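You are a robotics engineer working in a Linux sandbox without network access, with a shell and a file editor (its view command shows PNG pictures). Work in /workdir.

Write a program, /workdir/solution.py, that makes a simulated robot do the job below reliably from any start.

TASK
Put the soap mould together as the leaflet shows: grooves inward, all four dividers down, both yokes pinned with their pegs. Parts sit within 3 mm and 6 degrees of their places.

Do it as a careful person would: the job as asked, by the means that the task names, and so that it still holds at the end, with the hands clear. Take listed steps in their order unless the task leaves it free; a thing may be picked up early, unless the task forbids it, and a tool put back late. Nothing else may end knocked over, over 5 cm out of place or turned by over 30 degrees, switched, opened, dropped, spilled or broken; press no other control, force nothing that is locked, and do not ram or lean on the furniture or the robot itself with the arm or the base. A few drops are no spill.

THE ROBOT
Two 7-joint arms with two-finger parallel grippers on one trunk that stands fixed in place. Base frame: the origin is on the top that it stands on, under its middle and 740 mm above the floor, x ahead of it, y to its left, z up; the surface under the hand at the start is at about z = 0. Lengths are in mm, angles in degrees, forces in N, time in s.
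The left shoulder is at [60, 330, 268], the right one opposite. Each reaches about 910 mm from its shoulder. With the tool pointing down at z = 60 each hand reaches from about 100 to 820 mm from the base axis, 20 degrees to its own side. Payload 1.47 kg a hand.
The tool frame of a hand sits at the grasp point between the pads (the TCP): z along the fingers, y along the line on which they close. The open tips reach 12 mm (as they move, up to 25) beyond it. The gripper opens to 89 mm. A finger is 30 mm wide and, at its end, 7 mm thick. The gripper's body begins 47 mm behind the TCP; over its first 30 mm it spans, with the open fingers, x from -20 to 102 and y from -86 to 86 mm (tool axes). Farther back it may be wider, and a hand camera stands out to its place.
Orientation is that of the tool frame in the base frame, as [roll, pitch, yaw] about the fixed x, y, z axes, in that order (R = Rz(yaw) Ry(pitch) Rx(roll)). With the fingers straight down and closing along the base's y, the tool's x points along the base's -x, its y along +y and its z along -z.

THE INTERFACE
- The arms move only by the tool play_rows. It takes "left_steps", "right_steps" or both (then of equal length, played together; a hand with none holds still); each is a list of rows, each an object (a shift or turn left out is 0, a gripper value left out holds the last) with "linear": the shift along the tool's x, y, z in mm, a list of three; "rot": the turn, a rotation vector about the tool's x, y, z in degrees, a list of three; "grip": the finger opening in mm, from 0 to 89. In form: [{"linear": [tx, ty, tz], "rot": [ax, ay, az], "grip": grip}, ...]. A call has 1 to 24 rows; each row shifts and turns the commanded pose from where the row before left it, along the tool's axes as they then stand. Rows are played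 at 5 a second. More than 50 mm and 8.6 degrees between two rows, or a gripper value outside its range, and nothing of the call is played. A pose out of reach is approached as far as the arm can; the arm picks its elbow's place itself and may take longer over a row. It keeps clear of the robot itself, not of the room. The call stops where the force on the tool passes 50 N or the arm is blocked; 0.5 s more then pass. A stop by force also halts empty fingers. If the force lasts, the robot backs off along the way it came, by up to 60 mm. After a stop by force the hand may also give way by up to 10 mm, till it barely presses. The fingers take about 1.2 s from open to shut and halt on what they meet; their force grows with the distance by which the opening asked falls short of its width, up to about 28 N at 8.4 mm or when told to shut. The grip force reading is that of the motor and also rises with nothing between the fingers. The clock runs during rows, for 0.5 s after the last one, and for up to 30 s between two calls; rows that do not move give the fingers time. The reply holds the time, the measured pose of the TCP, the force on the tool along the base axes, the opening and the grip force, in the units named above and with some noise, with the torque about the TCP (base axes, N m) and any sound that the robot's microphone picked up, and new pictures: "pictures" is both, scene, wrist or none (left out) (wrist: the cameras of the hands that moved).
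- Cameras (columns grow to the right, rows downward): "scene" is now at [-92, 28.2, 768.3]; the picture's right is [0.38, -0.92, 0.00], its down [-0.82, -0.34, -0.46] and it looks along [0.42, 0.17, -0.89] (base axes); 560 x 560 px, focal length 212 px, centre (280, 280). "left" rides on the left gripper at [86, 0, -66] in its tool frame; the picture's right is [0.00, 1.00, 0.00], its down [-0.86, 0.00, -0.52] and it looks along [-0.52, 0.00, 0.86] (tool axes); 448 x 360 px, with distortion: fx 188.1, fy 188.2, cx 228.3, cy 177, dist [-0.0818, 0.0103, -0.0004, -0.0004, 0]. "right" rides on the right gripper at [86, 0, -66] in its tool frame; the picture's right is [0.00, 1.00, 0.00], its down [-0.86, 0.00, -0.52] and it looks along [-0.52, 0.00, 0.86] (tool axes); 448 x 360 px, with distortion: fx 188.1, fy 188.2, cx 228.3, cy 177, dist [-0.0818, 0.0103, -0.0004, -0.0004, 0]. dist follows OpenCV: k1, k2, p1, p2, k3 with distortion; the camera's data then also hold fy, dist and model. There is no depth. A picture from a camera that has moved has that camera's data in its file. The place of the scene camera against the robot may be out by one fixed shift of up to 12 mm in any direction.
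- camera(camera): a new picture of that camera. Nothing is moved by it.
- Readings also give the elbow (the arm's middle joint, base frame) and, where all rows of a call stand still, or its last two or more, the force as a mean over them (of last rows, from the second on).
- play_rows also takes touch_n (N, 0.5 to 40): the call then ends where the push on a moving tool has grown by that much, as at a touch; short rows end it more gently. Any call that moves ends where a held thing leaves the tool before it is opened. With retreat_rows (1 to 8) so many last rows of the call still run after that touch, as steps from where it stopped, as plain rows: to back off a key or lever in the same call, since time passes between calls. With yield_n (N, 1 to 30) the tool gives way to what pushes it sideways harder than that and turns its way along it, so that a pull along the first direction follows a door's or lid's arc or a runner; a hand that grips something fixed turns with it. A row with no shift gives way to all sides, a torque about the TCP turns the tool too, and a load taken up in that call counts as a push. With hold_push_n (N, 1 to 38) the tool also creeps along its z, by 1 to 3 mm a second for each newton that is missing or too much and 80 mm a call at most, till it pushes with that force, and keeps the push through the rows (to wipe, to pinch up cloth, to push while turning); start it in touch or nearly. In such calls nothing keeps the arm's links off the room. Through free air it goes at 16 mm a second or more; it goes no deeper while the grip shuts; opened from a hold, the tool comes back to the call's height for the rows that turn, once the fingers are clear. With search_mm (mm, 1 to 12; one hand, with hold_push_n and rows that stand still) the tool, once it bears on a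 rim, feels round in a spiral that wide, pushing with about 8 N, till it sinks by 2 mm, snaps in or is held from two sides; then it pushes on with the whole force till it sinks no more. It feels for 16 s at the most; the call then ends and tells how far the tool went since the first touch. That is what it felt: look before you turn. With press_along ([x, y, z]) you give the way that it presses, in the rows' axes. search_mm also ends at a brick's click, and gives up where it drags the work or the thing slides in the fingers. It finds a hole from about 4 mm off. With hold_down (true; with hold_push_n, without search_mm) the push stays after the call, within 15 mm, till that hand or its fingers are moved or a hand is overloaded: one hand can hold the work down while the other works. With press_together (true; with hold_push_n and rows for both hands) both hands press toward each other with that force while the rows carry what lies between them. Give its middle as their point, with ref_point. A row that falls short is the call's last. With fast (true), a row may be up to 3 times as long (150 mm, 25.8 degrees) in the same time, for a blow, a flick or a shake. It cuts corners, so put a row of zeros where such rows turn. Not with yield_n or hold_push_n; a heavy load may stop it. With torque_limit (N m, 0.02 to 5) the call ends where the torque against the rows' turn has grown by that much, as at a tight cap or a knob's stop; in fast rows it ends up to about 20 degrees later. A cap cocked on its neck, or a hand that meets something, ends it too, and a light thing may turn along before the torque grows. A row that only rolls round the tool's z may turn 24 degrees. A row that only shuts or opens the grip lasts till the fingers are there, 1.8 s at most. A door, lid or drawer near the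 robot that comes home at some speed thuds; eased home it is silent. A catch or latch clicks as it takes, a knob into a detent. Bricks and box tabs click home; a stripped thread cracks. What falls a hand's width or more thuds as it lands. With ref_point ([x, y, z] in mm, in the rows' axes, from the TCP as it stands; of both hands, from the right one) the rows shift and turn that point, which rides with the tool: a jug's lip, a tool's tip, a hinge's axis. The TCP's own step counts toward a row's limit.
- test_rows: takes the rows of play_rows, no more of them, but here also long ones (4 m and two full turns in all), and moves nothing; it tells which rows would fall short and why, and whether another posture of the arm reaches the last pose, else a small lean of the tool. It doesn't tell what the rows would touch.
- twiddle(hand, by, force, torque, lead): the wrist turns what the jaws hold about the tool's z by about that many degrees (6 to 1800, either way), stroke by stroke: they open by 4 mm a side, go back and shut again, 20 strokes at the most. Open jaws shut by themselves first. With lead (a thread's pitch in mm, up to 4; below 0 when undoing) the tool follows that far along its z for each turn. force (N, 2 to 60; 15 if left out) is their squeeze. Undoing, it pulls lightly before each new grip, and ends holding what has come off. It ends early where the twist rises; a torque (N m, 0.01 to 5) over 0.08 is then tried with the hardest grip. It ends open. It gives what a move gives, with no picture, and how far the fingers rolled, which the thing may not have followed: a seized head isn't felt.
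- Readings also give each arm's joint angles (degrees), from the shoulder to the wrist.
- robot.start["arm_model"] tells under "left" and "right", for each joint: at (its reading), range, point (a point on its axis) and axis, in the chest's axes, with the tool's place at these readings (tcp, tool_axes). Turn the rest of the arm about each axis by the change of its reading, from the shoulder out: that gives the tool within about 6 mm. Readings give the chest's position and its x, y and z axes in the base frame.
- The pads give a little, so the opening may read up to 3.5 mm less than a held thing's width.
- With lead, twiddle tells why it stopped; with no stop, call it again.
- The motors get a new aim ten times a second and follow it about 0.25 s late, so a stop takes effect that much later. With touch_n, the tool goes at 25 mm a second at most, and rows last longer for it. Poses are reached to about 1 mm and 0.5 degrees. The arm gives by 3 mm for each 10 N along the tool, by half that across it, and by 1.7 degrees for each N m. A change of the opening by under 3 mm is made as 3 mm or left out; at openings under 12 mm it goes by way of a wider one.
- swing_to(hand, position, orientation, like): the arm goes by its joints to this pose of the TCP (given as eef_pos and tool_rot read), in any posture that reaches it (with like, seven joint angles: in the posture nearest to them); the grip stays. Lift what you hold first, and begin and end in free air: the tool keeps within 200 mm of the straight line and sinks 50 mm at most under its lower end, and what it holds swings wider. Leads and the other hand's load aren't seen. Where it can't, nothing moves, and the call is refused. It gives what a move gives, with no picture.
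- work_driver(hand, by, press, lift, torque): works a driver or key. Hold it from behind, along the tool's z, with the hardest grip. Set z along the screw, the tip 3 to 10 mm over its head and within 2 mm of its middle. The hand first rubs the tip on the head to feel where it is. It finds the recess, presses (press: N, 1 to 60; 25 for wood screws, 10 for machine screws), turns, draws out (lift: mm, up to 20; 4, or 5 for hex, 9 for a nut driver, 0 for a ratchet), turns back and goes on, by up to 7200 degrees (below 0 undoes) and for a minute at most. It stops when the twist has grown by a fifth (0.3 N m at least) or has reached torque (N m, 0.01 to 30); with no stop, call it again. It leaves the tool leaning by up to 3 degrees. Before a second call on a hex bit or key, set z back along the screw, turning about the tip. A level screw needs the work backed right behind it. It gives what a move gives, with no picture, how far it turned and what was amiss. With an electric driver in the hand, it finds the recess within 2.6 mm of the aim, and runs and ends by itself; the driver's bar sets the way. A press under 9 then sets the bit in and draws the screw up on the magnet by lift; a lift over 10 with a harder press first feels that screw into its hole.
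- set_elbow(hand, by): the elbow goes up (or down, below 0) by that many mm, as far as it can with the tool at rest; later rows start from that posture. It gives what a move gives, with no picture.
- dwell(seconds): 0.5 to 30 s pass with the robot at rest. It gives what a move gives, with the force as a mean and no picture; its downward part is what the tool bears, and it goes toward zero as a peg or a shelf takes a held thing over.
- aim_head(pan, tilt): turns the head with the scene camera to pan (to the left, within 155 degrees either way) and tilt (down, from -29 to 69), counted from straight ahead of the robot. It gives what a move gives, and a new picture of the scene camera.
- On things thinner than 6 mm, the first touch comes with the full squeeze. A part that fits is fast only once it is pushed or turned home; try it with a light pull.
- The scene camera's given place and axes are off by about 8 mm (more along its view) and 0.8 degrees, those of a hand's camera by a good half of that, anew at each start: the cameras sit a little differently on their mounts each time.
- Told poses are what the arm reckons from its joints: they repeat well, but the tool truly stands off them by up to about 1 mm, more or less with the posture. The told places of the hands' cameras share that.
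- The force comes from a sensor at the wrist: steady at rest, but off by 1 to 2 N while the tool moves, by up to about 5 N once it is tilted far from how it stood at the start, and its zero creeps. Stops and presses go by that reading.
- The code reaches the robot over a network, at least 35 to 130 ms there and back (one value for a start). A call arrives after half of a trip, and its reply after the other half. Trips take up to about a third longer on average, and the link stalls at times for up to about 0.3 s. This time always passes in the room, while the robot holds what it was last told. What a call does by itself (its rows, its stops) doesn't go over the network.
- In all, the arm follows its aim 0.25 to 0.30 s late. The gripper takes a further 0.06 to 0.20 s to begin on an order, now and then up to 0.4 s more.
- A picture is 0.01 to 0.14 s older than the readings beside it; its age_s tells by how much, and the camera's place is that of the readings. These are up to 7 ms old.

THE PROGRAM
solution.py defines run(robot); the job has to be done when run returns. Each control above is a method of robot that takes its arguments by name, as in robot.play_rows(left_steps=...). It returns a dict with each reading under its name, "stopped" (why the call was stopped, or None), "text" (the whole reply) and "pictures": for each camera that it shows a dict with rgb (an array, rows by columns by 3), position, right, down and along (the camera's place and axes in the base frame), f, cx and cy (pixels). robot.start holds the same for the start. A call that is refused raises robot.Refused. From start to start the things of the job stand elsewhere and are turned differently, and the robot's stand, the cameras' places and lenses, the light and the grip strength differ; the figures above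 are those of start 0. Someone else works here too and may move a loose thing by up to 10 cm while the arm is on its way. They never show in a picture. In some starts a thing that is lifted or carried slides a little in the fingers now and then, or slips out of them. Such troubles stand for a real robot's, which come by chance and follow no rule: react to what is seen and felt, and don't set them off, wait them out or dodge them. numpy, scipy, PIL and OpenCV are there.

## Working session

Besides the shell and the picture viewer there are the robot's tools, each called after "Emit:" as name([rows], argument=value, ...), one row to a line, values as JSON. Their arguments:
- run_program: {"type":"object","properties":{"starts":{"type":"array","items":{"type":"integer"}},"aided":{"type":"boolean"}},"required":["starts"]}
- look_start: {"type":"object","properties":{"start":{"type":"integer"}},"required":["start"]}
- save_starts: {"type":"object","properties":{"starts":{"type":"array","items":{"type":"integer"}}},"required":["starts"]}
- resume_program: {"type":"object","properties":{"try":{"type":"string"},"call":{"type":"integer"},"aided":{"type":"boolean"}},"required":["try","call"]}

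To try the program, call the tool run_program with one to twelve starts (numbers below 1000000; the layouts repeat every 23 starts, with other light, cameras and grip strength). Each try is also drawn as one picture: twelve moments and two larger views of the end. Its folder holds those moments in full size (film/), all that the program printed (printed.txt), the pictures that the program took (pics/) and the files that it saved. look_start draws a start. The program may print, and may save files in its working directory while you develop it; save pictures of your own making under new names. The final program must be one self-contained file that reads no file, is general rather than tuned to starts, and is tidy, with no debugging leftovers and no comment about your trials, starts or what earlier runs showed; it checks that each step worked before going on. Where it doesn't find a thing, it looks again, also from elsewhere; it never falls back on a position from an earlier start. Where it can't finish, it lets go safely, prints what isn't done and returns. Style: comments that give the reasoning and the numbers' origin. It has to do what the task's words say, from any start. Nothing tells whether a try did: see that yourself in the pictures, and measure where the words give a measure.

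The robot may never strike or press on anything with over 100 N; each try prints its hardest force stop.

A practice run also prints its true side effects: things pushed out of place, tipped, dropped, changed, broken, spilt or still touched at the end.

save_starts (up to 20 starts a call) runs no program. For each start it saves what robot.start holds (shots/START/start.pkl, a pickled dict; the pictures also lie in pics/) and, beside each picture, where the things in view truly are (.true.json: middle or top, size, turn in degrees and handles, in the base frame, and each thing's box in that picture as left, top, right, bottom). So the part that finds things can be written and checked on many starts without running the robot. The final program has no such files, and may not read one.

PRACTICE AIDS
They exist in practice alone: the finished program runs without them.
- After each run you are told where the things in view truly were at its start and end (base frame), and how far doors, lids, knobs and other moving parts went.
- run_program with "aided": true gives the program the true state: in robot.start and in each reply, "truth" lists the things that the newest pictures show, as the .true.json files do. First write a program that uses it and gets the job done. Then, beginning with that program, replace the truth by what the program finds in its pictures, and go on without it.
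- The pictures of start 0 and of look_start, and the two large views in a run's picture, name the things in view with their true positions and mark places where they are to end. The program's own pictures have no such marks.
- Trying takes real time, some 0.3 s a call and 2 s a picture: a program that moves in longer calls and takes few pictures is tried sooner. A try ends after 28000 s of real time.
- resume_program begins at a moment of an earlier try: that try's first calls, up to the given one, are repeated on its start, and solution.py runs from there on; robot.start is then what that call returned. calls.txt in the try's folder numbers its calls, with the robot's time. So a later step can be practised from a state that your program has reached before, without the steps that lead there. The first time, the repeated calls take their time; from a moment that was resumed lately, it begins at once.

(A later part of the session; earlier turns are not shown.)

View /workdir/dev/lay0.png

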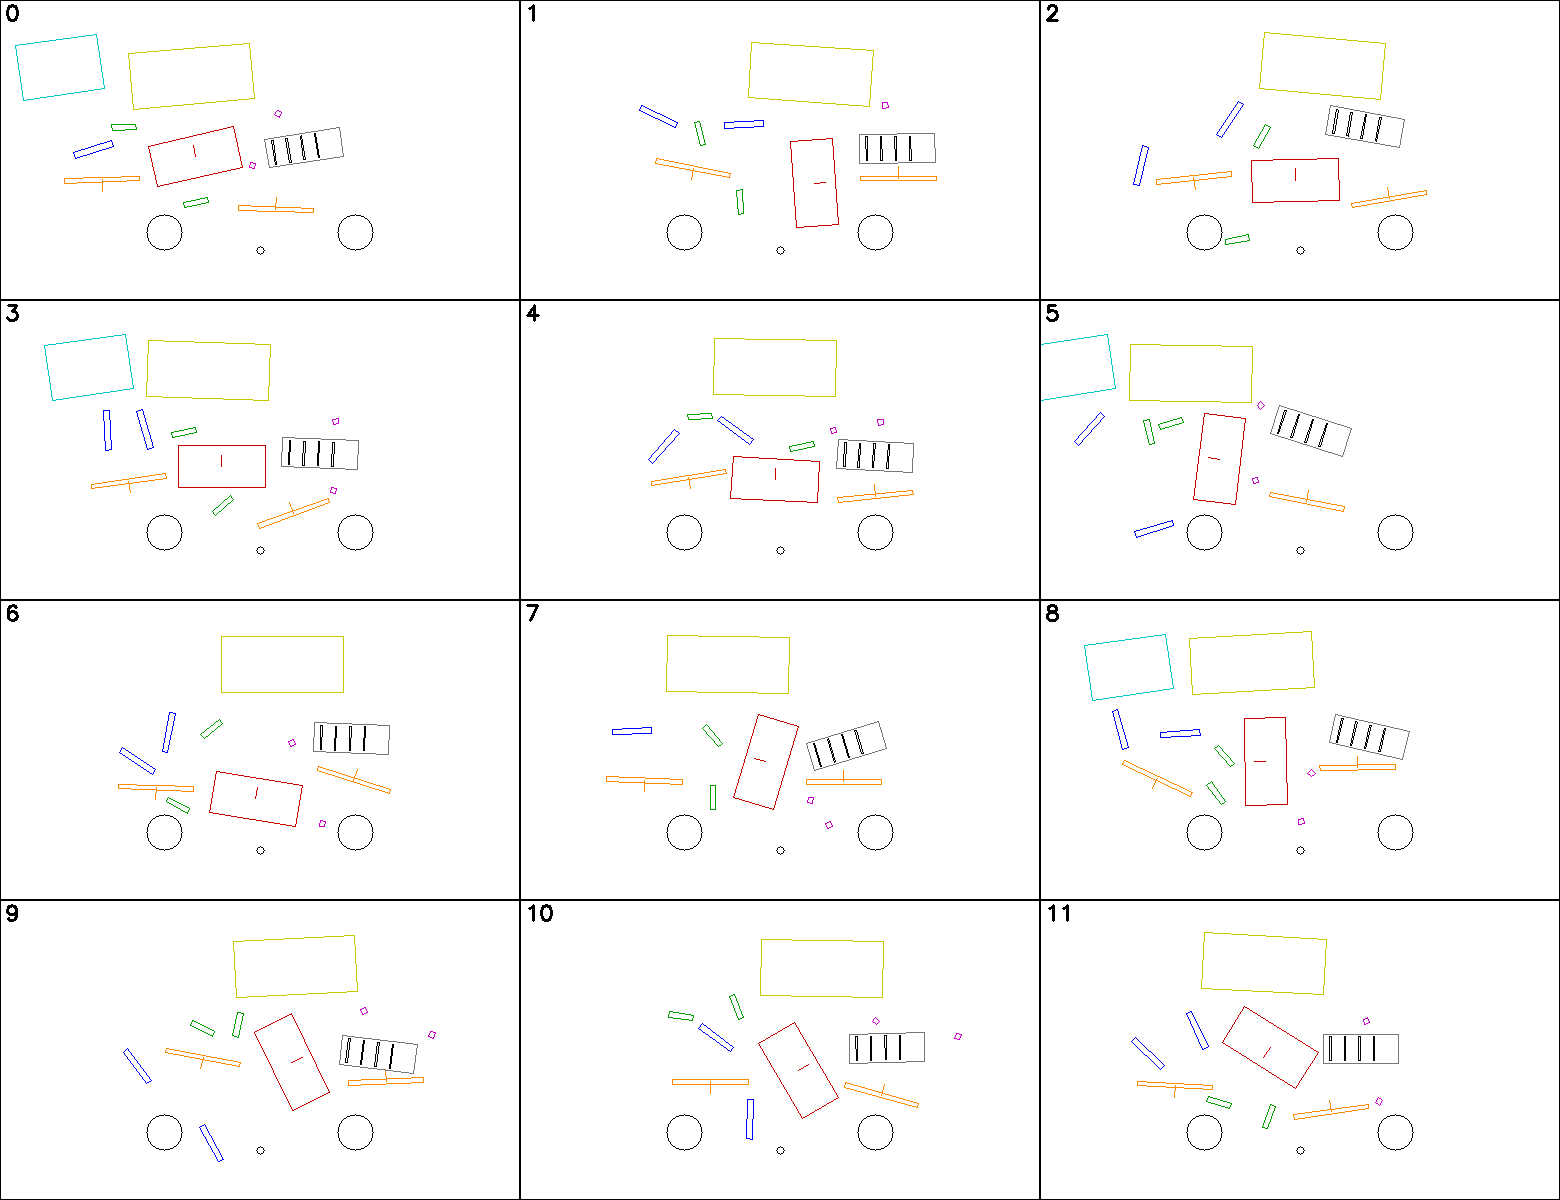

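View /workdir/dev/lay1.png

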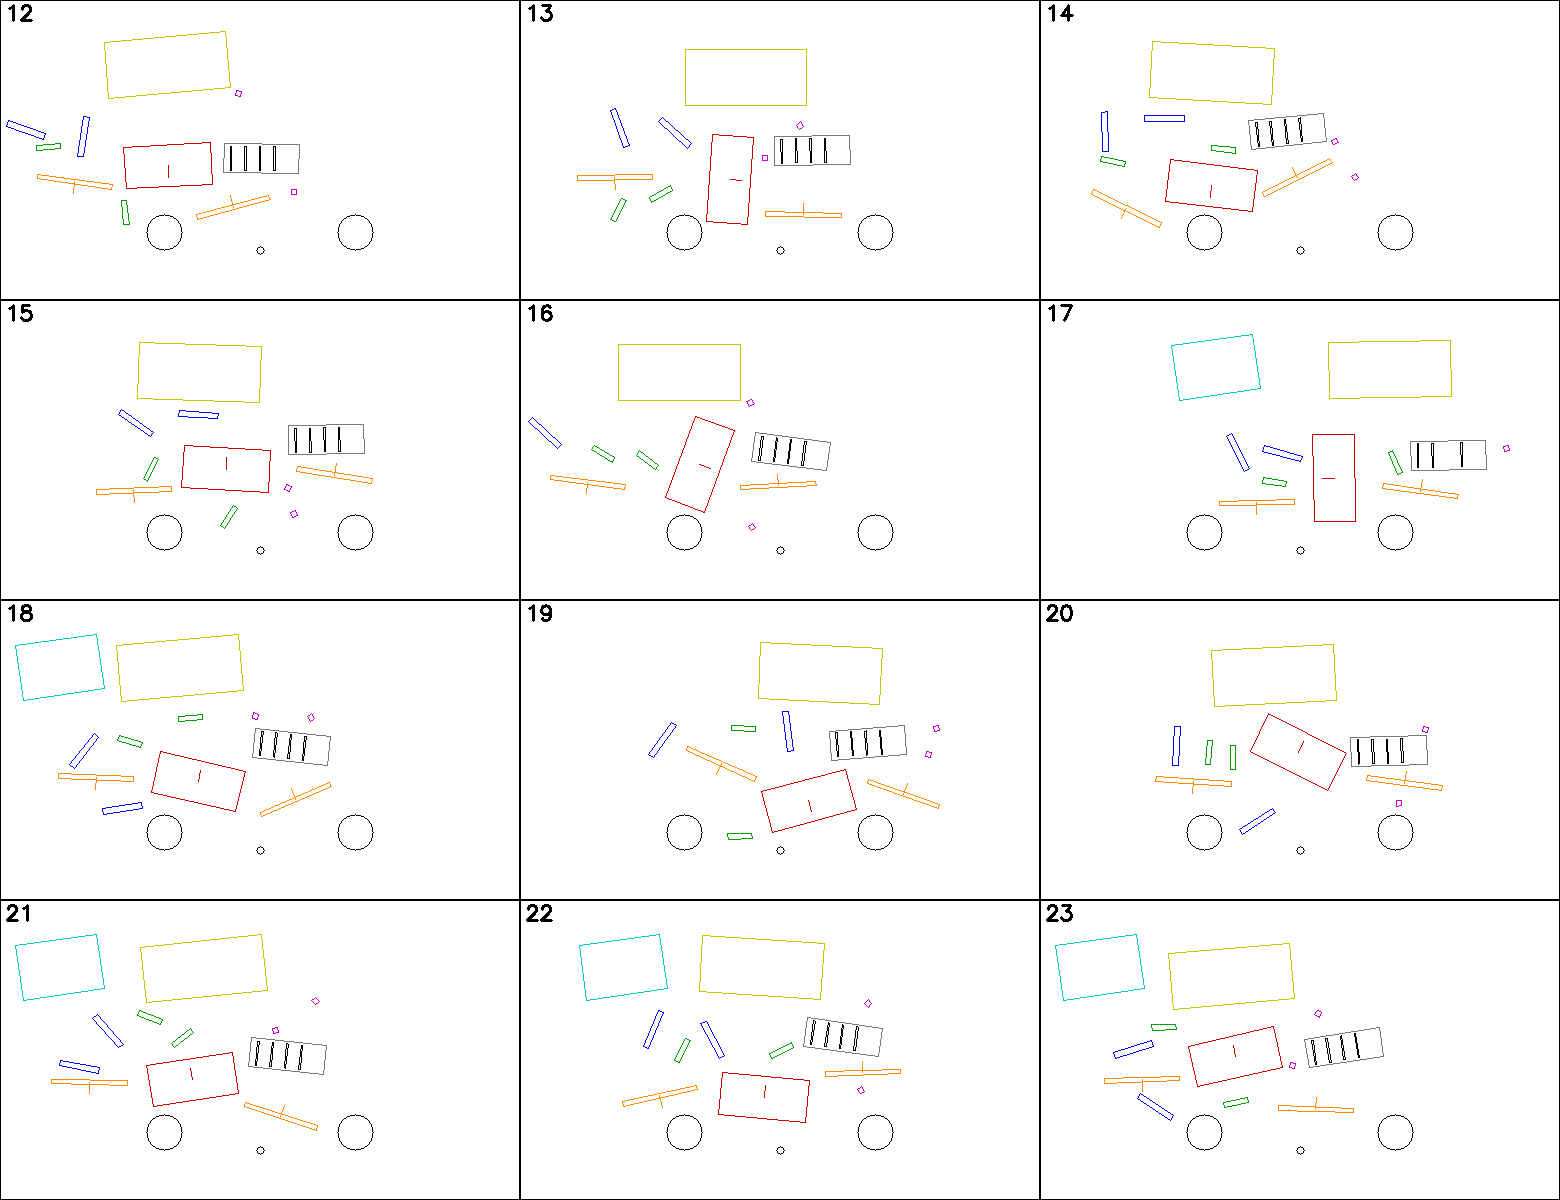

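```bash
cd /workdir; cat > dev/lib0.py <<'E'
import numpy as np, cv2, pickle, json
from scipy.spatial.transform import Rotation as Rot
def Rz(a): return Rot.from_euler('z',a,degrees=True).as_matrix()
def Ry(a): return Rot.from_euler('y',a,degrees=True).as_matrix()
def Rx(a): return Rot.from_euler('x',a,degrees=True).as_matrix()
DOWN=np.diag([-1.,1,-1])
class Bot:
    def __init__(s,robot):
        s.r=robot; s.last=robot.start; s.n=0
    def pose(s,h):
        return np.array(s.last[h+'_eef_pos'],float),Rot.from_euler('xyz',s.last[h+'_tool_rot'],degrees=True).as_matrix()
    def rows(s,p0,R0,p,R,step=45,ang=8):
        rv=Rot.from_matrix(R0.T@R).as_rotvec()
        n=max(1,int(np.ceil(max(np.linalg.norm(p-p0)/step,np.degrees(np.linalg.norm(rv))/ang))))
        out=[]
        for i in range(n):
            Ri=R0@Rot.from_rotvec(rv*i/n).as_matrix()
            out.append(dict(linear=(Ri.T@(p-p0)/n).tolist(),rot=(np.degrees(rv)/n).tolist()))
        return out
    def play(s,h,rows,**k):
        for i in range(0,len(rows),24):
            s.last=s.r.play_rows(**{h+'_steps':rows[i:i+24]},**k)
            if s.last['stopped']: print('STOP',s.last['stopped']); break
        return s.last
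    def move(s,h,p,R,grip=None,step=45,**k):
        p0,R0=s.pose(h); p=np.array(p,float)
        rows=s.rows(p0,R0,p,R,step)
        if grip is not None: rows[0]['grip']=grip
        s.play(h,rows,**k)
        p1,R1=s.pose(h)
        print('move',h,np.round(p,1),'err',np.round(p1-p,1),np.round(Rot.from_matrix(R1@R.T).as_rotvec(degrees=True),2),'t',s.last['time'],'F',s.last[h+'_ft_force'],s.last[h+'_joint angles'])
        return s.last
    def snap(s,c,tag=''):
        r=s.r.camera(camera=c)
        s.n+=1
        pickle.dump(r,open(f'snap{s.n:03d}_{c}_{tag}.pkl','wb'))
        return r
CAMP=np.array([86,0,-66.]); CAMA=np.array([-.5165,0,.8563])
def tcp_for_cam(campos,R): return np.array(campos,float)-R@CAMP
E
cat dev/lib0.py > solution.py; cat >> solution.py <<'E'
def run(robot):
    b=Bot(robot)
    print(robot.start['truth'])
    print([a for a in dir(robot)])
    # leaflet
    R=Rz(-4)@Ry(-32)@DOWN
    n=R@CAMA
    cen=np.array([577,-104,135.]); up=Rz(-4)@np.array([.45,0,.89]); le=Rz(-4)@np.array([0,1.,0])
    b.move('right',[350,-600,300],DOWN)
    b.move('left',[400,-37,300],DOWN)
    r=b.move('left',tcp_for_cam(cen+up*20-n*260,R),R)
    print(r['text'])
    r=b.snap('left','leaf'); print(r['text'], r.keys())
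    for u in(90,-20):
        for l in((150,50,-50,-150) if u>0 else (-150,-50,50,150)):
            b.move('left',tcp_for_cam(cen+up*u+le*l-n*150,R),R)
            b.snap('left','leaf')
E
```

```text
(no output)
```

Emit:
run_program(starts=[1], aided=true)

```text
start 1: the program ran to its end; ended at 18 s after 20 calls; force stops 0; side effects: none; picture: runs/004_start1/film.png
truly, at the start (base frame, mm): mould base middle [231.0, -118.0, 10.0], turned -176.0 degrees; grooved side middle [282.0, 299.0, 33.0], turned 79.0 degrees; end block middle [402.0, 275.0, 28.0], turned 105.0 degrees; blue yoke middle [432.0, 124.0, 15.0], turned 3.0 degrees; grooved side middle [247.0, -408.0, 33.0], turned -90.0 degrees; end block middle [165.0, 137.0, 28.0], turned -86.0 degrees; blue yoke middle [460.0, 419.0, 15.0], turned -25.0 degrees; locking peg middle [499.0, -363.0, 25.0], turned 5.0 degrees; divider middle [350.0, -299.0, 42.0], turned -89.0 degrees; divider middle [350.0, -349.0, 42.0], turned -89.0 degrees; divider middle [351.0, -399.0, 42.0], turned -89.0 degrees; divider middle [351.0, -449.0, 42.0], turned -89.0 degrees; leaflet middle [606.0, -106.0, 133.0], turned -94.0 degrees; divider holder middle [351.0, -404.0, 9.0], turned -89.0 degrees
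truly, at the end (base frame, mm): mould base middle [231.0, -118.0, 10.0], turned -176.0 degrees; grooved side middle [282.0, 299.0, 33.0], turned 79.0 degrees; end block middle [402.0, 275.0, 28.0], turned 105.0 degrees; blue yoke middle [432.0, 124.0, 15.0], turned 3.0 degrees; locking peg middle [163.0, -462.0, 25.0], turned 160.0 degrees; grooved side middle [247.0, -408.0, 33.0], turned -90.0 degrees; end block middle [165.0, 137.0, 28.0], turned -86.0 degrees; blue yoke middle [460.0, 419.0, 15.0], turned -25.0 degrees; locking peg middle [499.0, -363.0, 25.0], turned 5.0 degrees; divider middle [350.0, -299.0, 42.0], turned -89.0 degrees; divider middle [350.0, -349.0, 42.0], turned -89.0 degrees; divider middle [351.0, -399.0, 42.0], turned -89.0 degrees; divider middle [351.0, -449.0, 42.0], turned -89.0 degrees; leaflet middle [606.0, -106.0, 133.0], turned -94.0 degrees; divider holder middle [351.0, -404.0, 9.0], turned -89.0 degrees; soap pot middle [630.0, 440.0, 65.0], turned -82.0 degrees
 '__str__', '__subclasshook__', '__weakref__', '_answer', '_n', 'start']
move right [ 350. -600.  300.] err [1.  0.9 0.1] [-0. -0.  0.] t 2.2 F [0.1, -0.4, 0.4] [-77.1, -18.7, 29.6, 121.3, 9.4, 75.3, 128.8]
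move left [400. -37. 300.] err [-0.3 -0.2  0.5] [-0.  -0.1 -0. ] t 3.4 F [-0.2, 0.0, 0.0] [38.2, 4.1, 9.4, 100.3, -0.7, 75.6, -132.2]
move left [462.3 -96.  260. ] err [ 0.1 -0.2 -0.2] [ 0.11  0.29 -0.05] t 5.0 F [0.0, -0.8, -0.2] [43.5, 7.8, 10.4, 110.6, -36.2, 45.8, -108.5]
time: 5.0
left_eef_pos: [462.4, -96.2, 259.8]
left_tool_rot: [179.9, 31.7, 175.9]
left_ft_force: [0.0, -0.8, -0.2]
left_wrist_torque: [0.09, -0.02, 0.05]
left_gripper_width: 88.7
left_finger_force: 0.0
left_joint angles: [43.5, 7.8, 10.4, 110.6, -36.2, 45.8, -108.5]
left_elbow: [120.0, 259.9, 551.0]
right_eef_pos: [350.9, -599.3, 300.1]
right_tool_rot: [-180.0, 0.0, -180.0]
right_ft_force: [0.1, -0.3, 0.1]
right_wrist_torque: [0.06, 0.02, 0.0]
right_gripper_width: 88.7
right_finger_force: 0.0
right_joint angles: [-77.1, -18.7, 29.6, 121.3, 9.4, 75.3, 128.8]
right_elbow: [74.1, -274.9, 560.1]
left joints allow a turn about the tool's z of: [70.0, -280.0]
chest position: [0.1, -0.0, 268.1]
chest axes: [[1.0, 0.0, 0.0], [0.0, 1.0, 0.0], [0.0, 0.0, 1.0]]
head pan, tilt: [-5.4, 63.6]
taken dict_keys(['stopped', 'text', 'taken', 'truth', 'pictures'])
move left [602.1  44.6 272.6] err [ 0.1  0.5 -0.2] [ 0.08 -0.11 -0.15] t 6.7 F [-0.4, -1.1, -0.4] [28.2, 7.9, 2.7, 111.1, -25.7, 34.4, -135.5]
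move left [595.1 -55.1 272.6] err [1.  0.  0.5] [ 0.08 -0.11  0.25] t 8.0 F [0.1, -0.9, -0.2] [35.3, 18.4, 5.7, 96.0, -30.6, 43.0, -125.0]
move left [ 588.1 -154.9  272.6] err [-1.1 -0.4  0.2] [-0.25  0.02 -0.06] t 9.5 F [-0.2, -0.8, -0.1] [44.5, 31.9, 5.0, 75.5, -31.1, 52.4, -120.9]
move left [ 581.1 -254.7  272.6] err [-1.5  1.8 -1.2] [-0.17  0.01 -0.21] t 11.9 F [-0.3, -0.5, -0.2] [61.7, 63.6, -30.8, 24.9, 4.3, 72.1, -132.2]
move left [ 531.8 -251.2  174.7] err [ 2.2 -0.9  1.4] [ 0.34 -0.02  0.01] t 14.0 F [-0.2, -0.9, 0.1] [75.5, 51.1, -31.4, 65.8, -2.5, 48.0, -124.1]
move left [ 538.7 -151.4  174.7] err [-0.4 -0.2 -0.6] [-0.18 -0.09  0.19] t 15.5 F [0.2, -0.9, -0.2] [78.6, 34.3, -34.7, 95.7, -8.7, 33.1, -124.8]
move left [545.7 -51.7 174.7] err [-0.4 -1.1  0.4] [-0.26 -0.08  0.14] t 16.8 F [0.2, -0.6, -0.1] [80.7, 22.7, -41.8, 114.4, -13.1, 23.6, -128.4]
move left [552.7  48.1 174.7] err [0.1 0.3 0.3] [-0.18 -0.09 -0.01] t 18.0 F [-0.1, -0.7, -0.2] [77.7, 11.8, -47.2, 127.8, -22.3, 16.8, -130.9]
```

```bash
cd /workdir; ls -R runs/004_start1 | head -80; cat runs/004_start1/calls.txt | head; head -c 1500 runs/004_start1/printed.txt; python3 -c "
import cv2,glob,numpy as np
f=sorted(glob.glob('runs/004_start1/pics/*left.png'));print(f)
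ims=[cv2.rotate(cv2.imread(x),cv2.ROTATE_180) for x in f]
cv2.imwrite('dev/a.png',cv2.resize(ims[-9],None,fx=3,fy=3,interpolation=cv2.INTER_CUBIC))
cv2.imwrite('dev/b.png',np.vstack([np.hstack(ims[-8:-4]),np.hstack(ims[-4:][::-1])]))
"
```

```text
runs/004_start1:
calls.txt
film
film.png
pics
printed.txt
snap001_left_leaf.pkl
snap002_left_leaf.pkl
snap003_left_leaf.pkl
snap004_left_leaf.pkl
snap005_left_leaf.pkl
snap006_left_leaf.pkl
snap007_left_leaf.pkl
snap008_left_leaf.pkl
snap009_left_leaf.pkl
solution.py

runs/004_start1/film:
00_0s.png
01_0s.png
02_5s.png
03_5s.png
04_5s.png
05_12s.png
06_12s.png
07_18s.png
08_18s.png
09_18s.png
10_18s.png
11_18s.png

runs/004_start1/pics:
000_left.json
000_left.png
000_right.json
000_right.png
000_scene.json
000_scene.png
004_left.json
004_left.png
007_left.json
007_left.png
009_left.json
009_left.png
011_left.json
011_left.png
014_left.json
014_left.png
016_left.json
016_left.png
018_left.json
018_left.png
020_left.json
020_left.png
023_left.json
023_left.png
1 2.2 s play_rows
2 3.4 s play_rows
3 5.0 s play_rows
4 5.1 s camera
5 6.7 s play_rows
6 6.8 s camera
7 8.0 s play_rows
8 8.0 s camera
9 9.5 s play_rows
10 9.5 s camera
[{'name': 'mould base', 'centre': [231.0, -118.0, 10.0], 'size': [300.0, 144.0, 20.0], 'yaw': -176.0, 'tilt': 0, 'foot_top_z': [0.0, 20.0]}, {'name': 'grooved side', 'centre': [282.0, 299.0, 33.0], 'size': [260.0, 16.0, 66.0], 'yaw': 79.0, 'tilt': 0, 'foot_top_z': [0.0, 66.0]}, {'name': 'end block', 'centre': [402.0, 275.0, 28.0], 'size': [18.0, 83.0, 57.0], 'yaw': 105.0, 'tilt': 0, 'foot_top_z': [0.0, 57.0]}, {'name': 'blue yoke', 'centre': [432.0, 124.0, 15.0], 'size': [20.0, 136.0, 30.0], 'yaw': 3.0, 'tilt': 0, 'foot_top_z': [0.0, 30.0]}, {'name': 'grooved side', 'centre': [247.0, -408.0, 33.0], 'size':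 [260.0, 16.0, 66.0], 'yaw': -90.0, 'tilt': 0, 'foot_top_z': [0.0, 66.0]}, {'name': 'end block', 'centre': [165.0, 137.0, 28.0], 'size': [18.0, 83.0, 57.0], 'yaw': -86.0, 'tilt': 0, 'foot_top_z': [0.0, 57.0]}, {'name': 'blue yoke', 'centre': [460.0, 419.0, 15.0], 'size': [20.0, 136.0, 30.0], 'yaw': -25.0, 'tilt': 0, 'foot_top_z': [0.0, 30.0]}, {'name': 'locking peg', 'centre': [499.0, -363.0, 25.0], 'size': [18.0, 18.0, 49.0], 'yaw': 5.0, 'tilt': 0, 'foot_top_z': [0.0, 49.0]}, {'name': 'divider', 'centre': [350.0, -299.0, 42.0], 'size': [5.0, 83.0, 76.0], 'yaw': -89.0, 'tilt': 0, 'foot_top_z': [4.0, 80.0]}, {'name': 'divider', 'centre': [350.0, -349.0, 42.0], 'size': [5.0, 83.0, 76.0], 'yaw': -89.0, 'tilt': 0, 'foot_top_z': [4.0, 80.0]}, {'name': 'divider', 'centre': [351.0, -399.0, 42.0], 'size': [5.0, 83.0, 76.0], 'yaw': -89.0, 'tilt': 0, 'foot_top_z': [4.0, 80.0]}, {'name['runs/004_start1/pics/000_left.png', 'runs/004_start1/pics/004_left.png', 'runs/004_start1/pics/007_left.png', 'runs/004_start1/pics/009_left.png', 'runs/004_start1/pics/011_left.png', 'runs/004_start1/pics/014_left.png', 'runs/004_start1/pics/016_left.png', 'runs/004_start1/pics/018_left.png', 'runs/004_start1/pics/020_left.png', 'runs/004_start1/pics/023_left.png']
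```

View /workdir/dev/a.png

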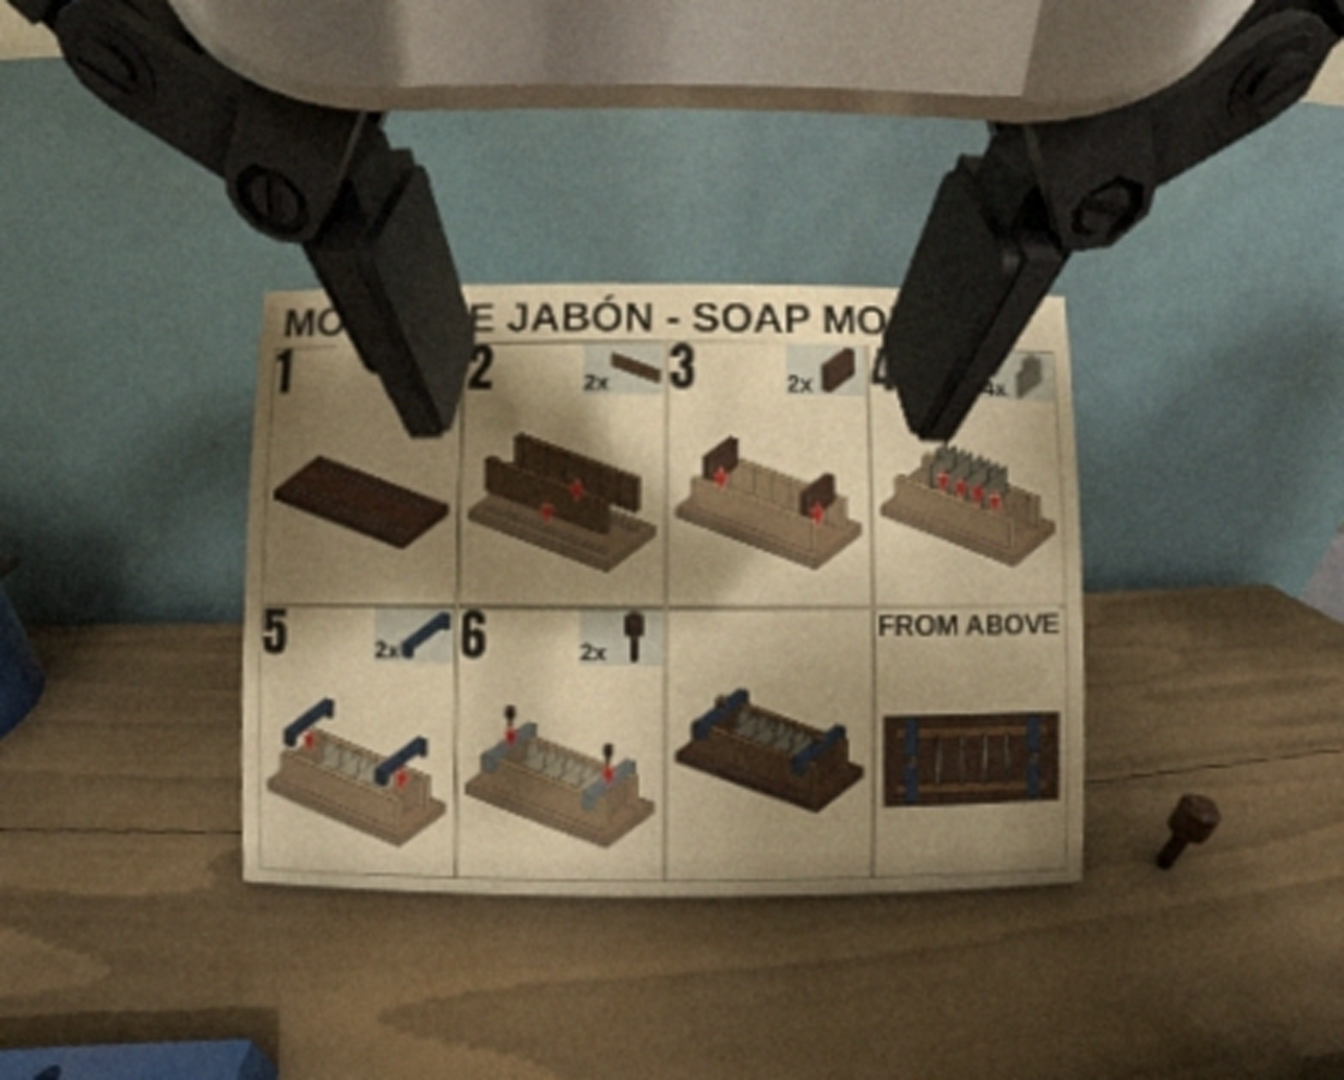

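View /workdir/dev/b.png

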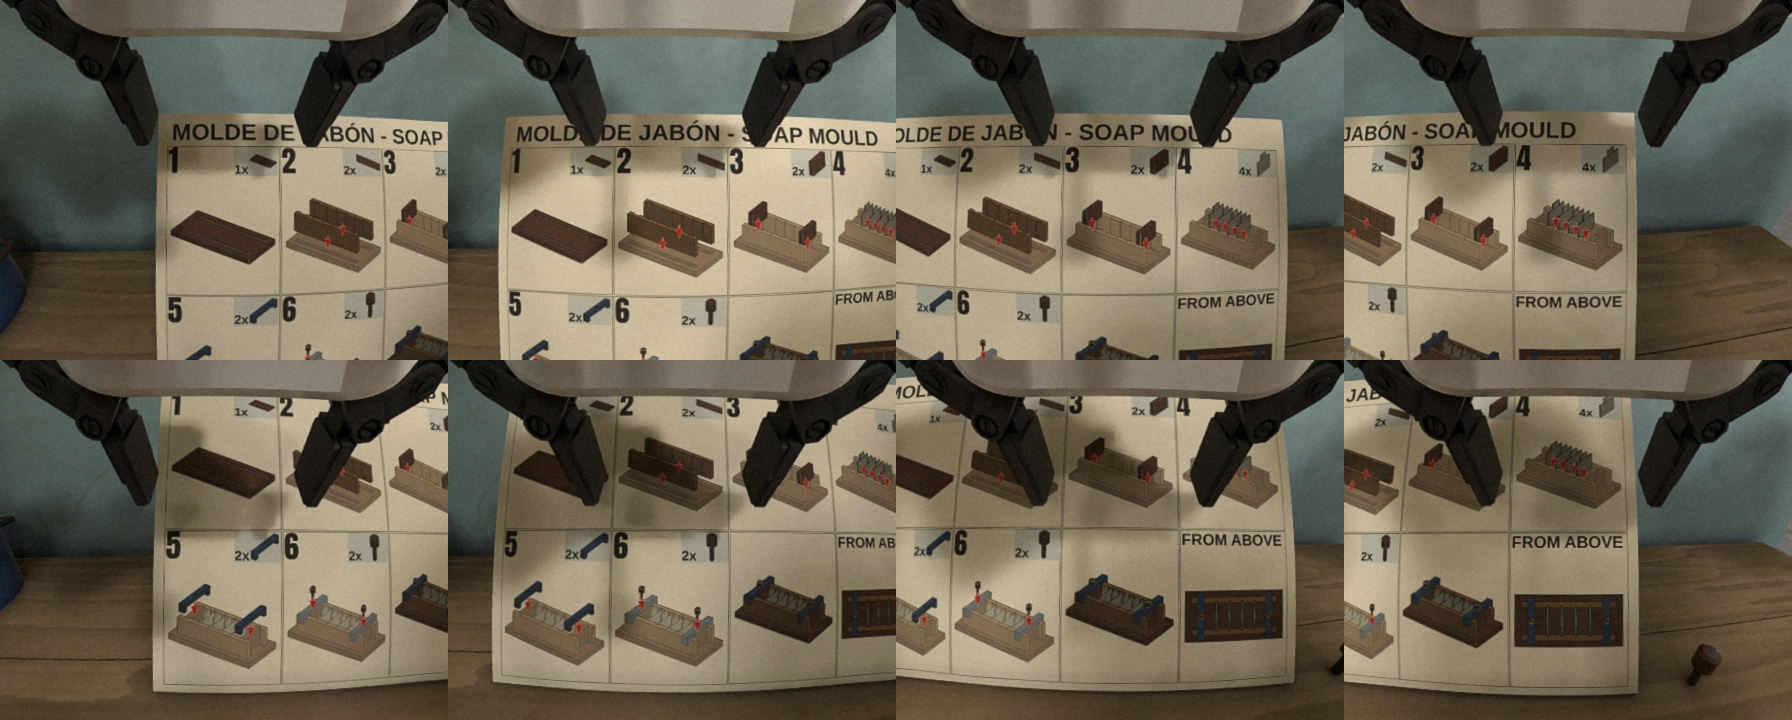

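View /workdir/runs/004_start1/film.png

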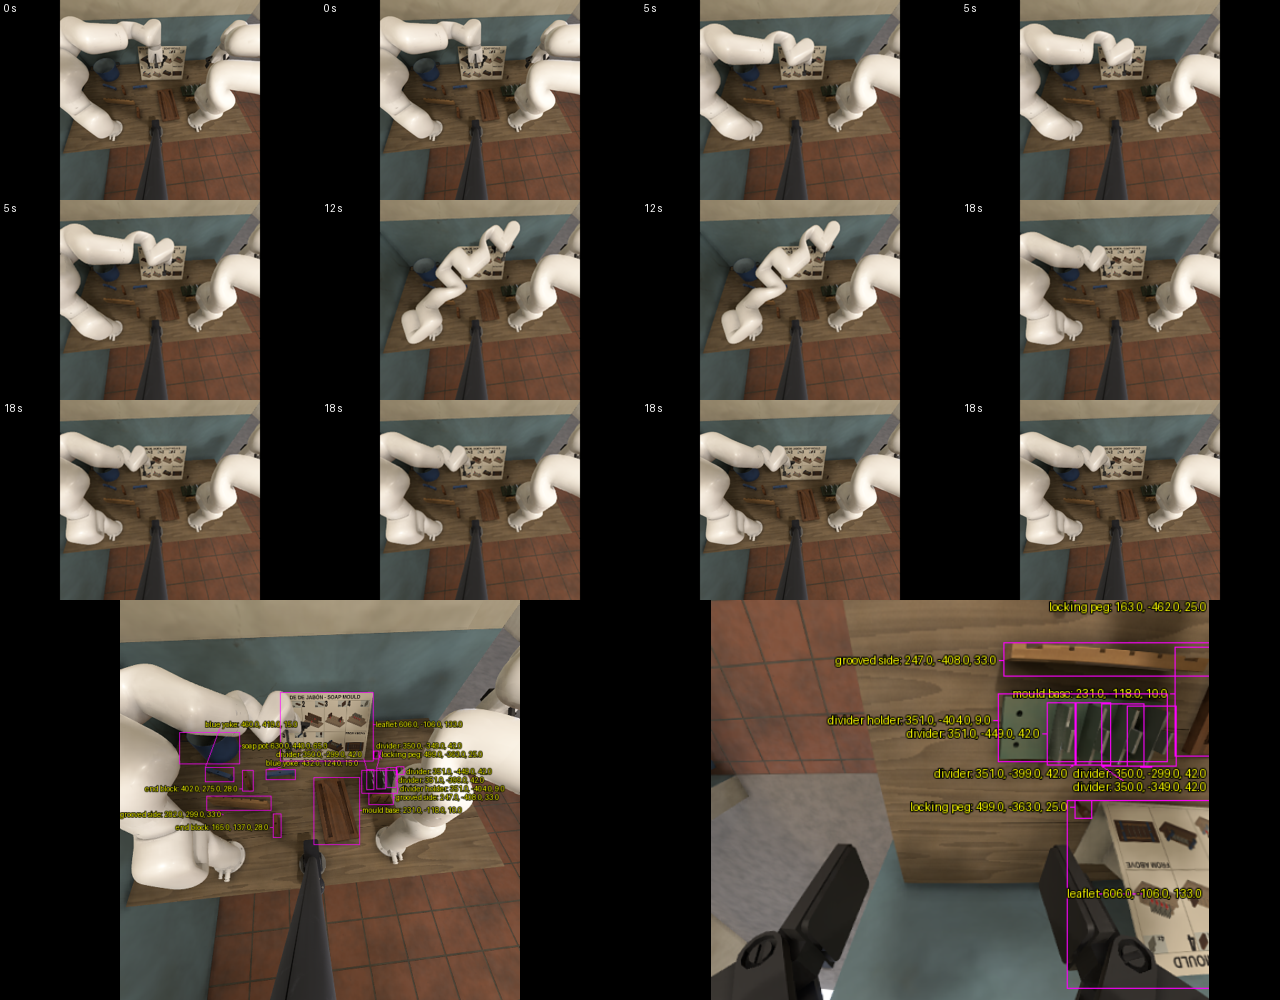

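```bash
cd /workdir; cat dev/lib0.py > solution.py; cat >> solution.py <<'E'
def view(b,h,tgt,az,el,d,tag,off=0):
    # camera looks at tgt with heading az, elevation el
    R=Rz(az)@Ry(el-58.9)@DOWN
    n=Rz(az)@Ry(el+off)@np.array([1.,0,0])
    p=tcp_for_cam(np.array(tgt)-n*d,R)
    p0,R0=b.pose(h)
    if p0[2]<190 and np.linalg.norm(p-p0)>60: b.move(h,[p0[0],p0[1],190],R0)
    if p[2]<190 and np.linalg.norm(p-p0)>60: b.move(h,[p[0],p[1],190],R)
    b.move(h,p,R)
    b.snap(h,tag)
def run(robot):
    b=Bot(robot)
    b.move('right',[350,-600,300],DOWN)
    b.move('left',[400,-37,300],DOWN)
    view(b,'left',[231,-118,20],0,90,250,'base',5)
    view(b,'left',[330,-118,20],0,90,150,'base',5)
    view(b,'left',[231,-118,20],-90,59,200,'base',10)
    view(b,'left',[330,-118,20],-60,59,150,'base',10)
    view(b,'left',[432,124,20],0,90,150,'yoke',10)
    view(b,'left',[432,124,20],0,30,150,'yoke',20)
    view(b,'left',[432,124,20],-40,40,150,'yoke',15)
    view(b,'left',[402,275,57],0,90,140,'end',10)
    view(b,'left',[402,275,35],90,40,150,'end',15)
    view(b,'left',[402,275,35],40,40,150,'end',15)
    view(b,'left',[282,299,66],-11,90,200,'side',10)
    view(b,'left',[300,390,66],-11,90,140,'side',10)
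    view(b,'left',[282,299,40],169-360,45,200,'side',15) if 0 else None
    view(b,'left',[300,390,40],80,50,170,'side',15)
    b.move('left',[350,500,300],DOWN)
    view(b,'right',[351,-400,80],0,90,170,'div',10)
    view(b,'right',[351,-449,80],0,90,140,'div',10)
    view(b,'right',[351,-449,50],90,40,150,'div',15)
    view(b,'right',[351,-449,50],45,45,160,'div',15)
    view(b,'right',[499,-363,30],0,30,140,'peg',20)
    view(b,'right',[499,-363,49],-30,90,140,'peg',10)
    view(b,'right',[247,-408,66],0,90,200,'side',10)
    view(b,'right',[247,-500,40],140,55,170,'side',15)
    view(b,'right',[247,-408,40],179,55,220,'side',15)
E
```

```text
(no output)
```

Emit:
run_program(starts=[1], aided=true)

```text
start 1: the program ran to its end; ended at 95 s after 81 calls; force stops 0; side effects: none; picture: runs/005_start1/film.png
truly, at the start (base frame, mm): mould base middle [231.0, -118.0, 10.0], turned -176.0 degrees; grooved side middle [282.0, 299.0, 33.0], turned 79.0 degrees; end block middle [402.0, 275.0, 28.0], turned 105.0 degrees; blue yoke middle [432.0, 124.0, 15.0], turned 3.0 degrees; grooved side middle [247.0, -408.0, 33.0], turned -90.0 degrees; end block middle [165.0, 137.0, 28.0], turned -86.0 degrees; blue yoke middle [460.0, 419.0, 15.0], turned -25.0 degrees; locking peg middle [499.0, -363.0, 25.0], turned 5.0 degrees; divider middle [350.0, -299.0, 42.0], turned -89.0 degrees; divider middle [350.0, -349.0, 42.0], turned -89.0 degrees; divider middle [351.0, -399.0, 42.0], turned -89.0 degrees; divider middle [351.0, -449.0, 42.0], turned -89.0 degrees; leaflet middle [606.0, -106.0, 133.0], turned -94.0 degrees; divider holder middle [351.0, -404.0, 9.0], turned -89.0 degrees
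truly, at the end (base frame, mm): mould base middle [231.0, -118.0, 10.0], turned -176.0 degrees; grooved side middle [282.0, 299.0, 33.0], turned 79.0 degrees; end block middle [402.0, 275.0, 28.0], turned 105.0 degrees; blue yoke middle [432.0, 124.0, 15.0], turned 3.0 degrees; locking peg middle [163.0, -462.0, 25.0], turned 160.0 degrees; grooved side middle [247.0, -408.0, 33.0], turned -90.0 degrees; end block middle [165.0, 137.0, 28.0], turned -86.0 degrees; blue yoke middle [460.0, 419.0, 15.0], turned -25.0 degrees; locking peg middle [499.0, -363.0, 25.0], turned 5.0 degrees; divider middle [350.0, -299.0, 42.0], turned -89.0 degrees; divider middle [350.0, -349.0, 42.0], turned -89.0 degrees; divider middle [351.0, -399.0, 42.0], turned -89.0 degrees; divider middle [351.0, -449.0, 42.0], turned -89.0 degrees; divider holder middle [351.0, -404.0, 9.0], turned -89.0 degrees; soap pot middle [630.0, 440.0, 65.0], turned -82.0 degrees
, 13.6, 67.0, 54.8]
move right [ 351.  -432.3  138.3] err [-0.5 -0.3  0.1] [ 0.2  -0.09 -0.03] t 67.4 F [-0.6, 0.1, 0.6] [-18.9, -17.1, -11.0, 149.7, 16.0, 57.6, 51.0]
move right [ 364.7 -435.3  145.2] err [-0.1  0.4 -0.2] [-0.07  0.21  0.02] t 69.3 F [-0.1, 0.0, 0.6] [-25.7, -25.5, -0.1, 157.7, 18.5, 44.8, 96.4]
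move right [ 364.6 -434.9  190. ] err [ 0.2  0.1 -0.7] [-0.07 -0.07  0.08] t 70.2 F [-0.3, 0.2, 0.6] [-26.8, -30.6, 0.2, 153.4, 16.2, 53.9, 99.0]
move right [ 516.2 -363.   190. ] err [ 0.7 -0.3  0.5] [ 0.18  0.2  -0.  ] t 72.0 F [-0.1, 0.4, 0.2] [-29.4, -15.1, 27.1, 149.0, 26.6, 17.3, 155.2]
move right [ 516.2 -363.   121. ] err [ 0.6 -0.3  0.4] [-0.26 -0.1  -0.35] t 73.9 F [-0.4, 0.2, 0.1] [-27.3, -2.6, 27.8, 152.5, 28.3, 0.9, 153.0]
move right [ 516.8 -363.3  190. ] err [-0.7  0.1 -0.6] [0.  0.  0.1] t 75.8 F [-0.2, 0.1, 0.5] [-28.9, -15.2, 27.0, 149.7, 25.6, 16.1, 156.3]
move right [ 554.3 -394.9  190. ] err [0.2 0.4 0.3] [ 0.12 -0.3   0.25] t 79.3 F [0.3, 0.3, 0.0] [-154.2, -49.2, 117.4, 74.6, 40.7, 111.4, 175.1]
move right [ 554.3 -394.9   85.9] err [-0.2 -0.7 -0.1] [0.22 0.22 0.25] t 80.5 F [-0.4, 0.0, 0.1] [-149.9, -63.8, 110.9, 80.6, 53.3, 106.7, 167.8]
move right [ 554.1 -395.6  190. ] err [-0.5  1.4  0.3] [-0.25 -0.09 -0.3 ] t 81.8 F [-0.5, 0.3, 0.3] [-150.8, -57.0, 105.7, 73.3, 49.1, 117.4, 170.6]
move right [ 321.3 -408.   190. ] err [0.1 0.1 0.2] [-0.09 -0.1  -0.05] t 83.8 F [-0.1, 0.0, 0.1] [-97.3, -48.1, 73.0, 131.7, 24.8, 94.7, 133.4]
move right [ 321.3 -408.   162. ] err [-0.5  0.1  0.3] [ 0.   0.1 -0.2] t 84.6 F [-0.1, 0.7, 0.6] [-98.7, -47.9, 77.1, 134.1, 26.9, 90.8, 133.9]
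move right [ 320.8 -407.9  190. ] err [ 1.  -0.1 -0.2] [-0.09 -0.2   0.05] t 85.7 F [-0.4, 0.6, -0.1] [-97.2, -47.8, 73.1, 131.7, 24.7, 94.5, 133.6]
move right [ 222.4 -479.3  190. ] err [-0.2 -1.2 -0.2] [0.13 0.15 0.2 ] t 89.9 F [0.1, 0.2, 0.3] [-49.4, -48.3, 6.1, 160.8, 4.4, 71.4, -7.3]
move right [ 222.4 -479.3  139.7] err [0.3 0.5 0.1] [-0.02  0.28  0.21] t 90.9 F [-0.7, 0.4, -0.1] [-48.6, -44.5, 6.9, 167.4, 5.0, 61.0, -6.6]
move right [ 222.7 -478.8  190. ] err [-0.8  0.3  0.6] [-0.06 -0.08 -0.1 ] t 92.1 F [-0.3, 0.3, 0.1] [-48.6, -48.8, 5.7, 161.0, 3.9, 71.7, -6.5]
move right [ 232.  -407.7  190. ] err [ 0.2 -0.5 -0.2] [ 0.3  -0.11 -0.22] t 93.7 F [-0.3, 0.1, 0.1] [-31.4, -58.7, 7.2, 165.2, 4.8, 76.8, -27.9]
move right [ 232.  -407.7  186.7] err [ 0.2 -0.5 -0.2] [-0.3  -0.1   0.32] t 94.5 F [-0.5, 0.5, 0.5] [-31.1, -58.9, 7.7, 165.8, 4.7, 76.2, -27.9]
```

```bash
cd /workdir; cat > dev/mont.py <<'E'
import cv2,glob,numpy as np,sys,pickle
def load(f):
    r=pickle.load(open(f,'rb')); return list(r['pictures'].values())[0]
def bright(rgb,g=.7): return (255*(rgb/255.)**g).clip(0,255).astype(np.uint8)
def mont(ims,n,out):
    h=max(i.shape[0] for i in ims); w=max(i.shape[1] for i in ims)
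    ims=[np.pad(i,((0,h-i.shape[0]),(0,w-i.shape[1]),(0,0))) for i in ims]
    while len(ims)%n: ims.append(np.zeros_like(ims[0]))
    cv2.imwrite(out,np.vstack([np.hstack(ims[i:i+n]) for i in range(0,len(ims),n)])[:,:,::-1])
E
cd dev; python3 -c "
from mont import *
f=sorted(glob.glob('../runs/005_start1/snap*.pkl'));print(len(f))
ims=[cv2.resize(bright(load(x)['rgb'])[:270],None,fx=1.2,fy=1.2,interpolation=cv2.INTER_CUBIC) for x in f]
mont(ims[:12],3,'a.png');mont(ims[12:],3,'b.png')
"
```

```text
22
```

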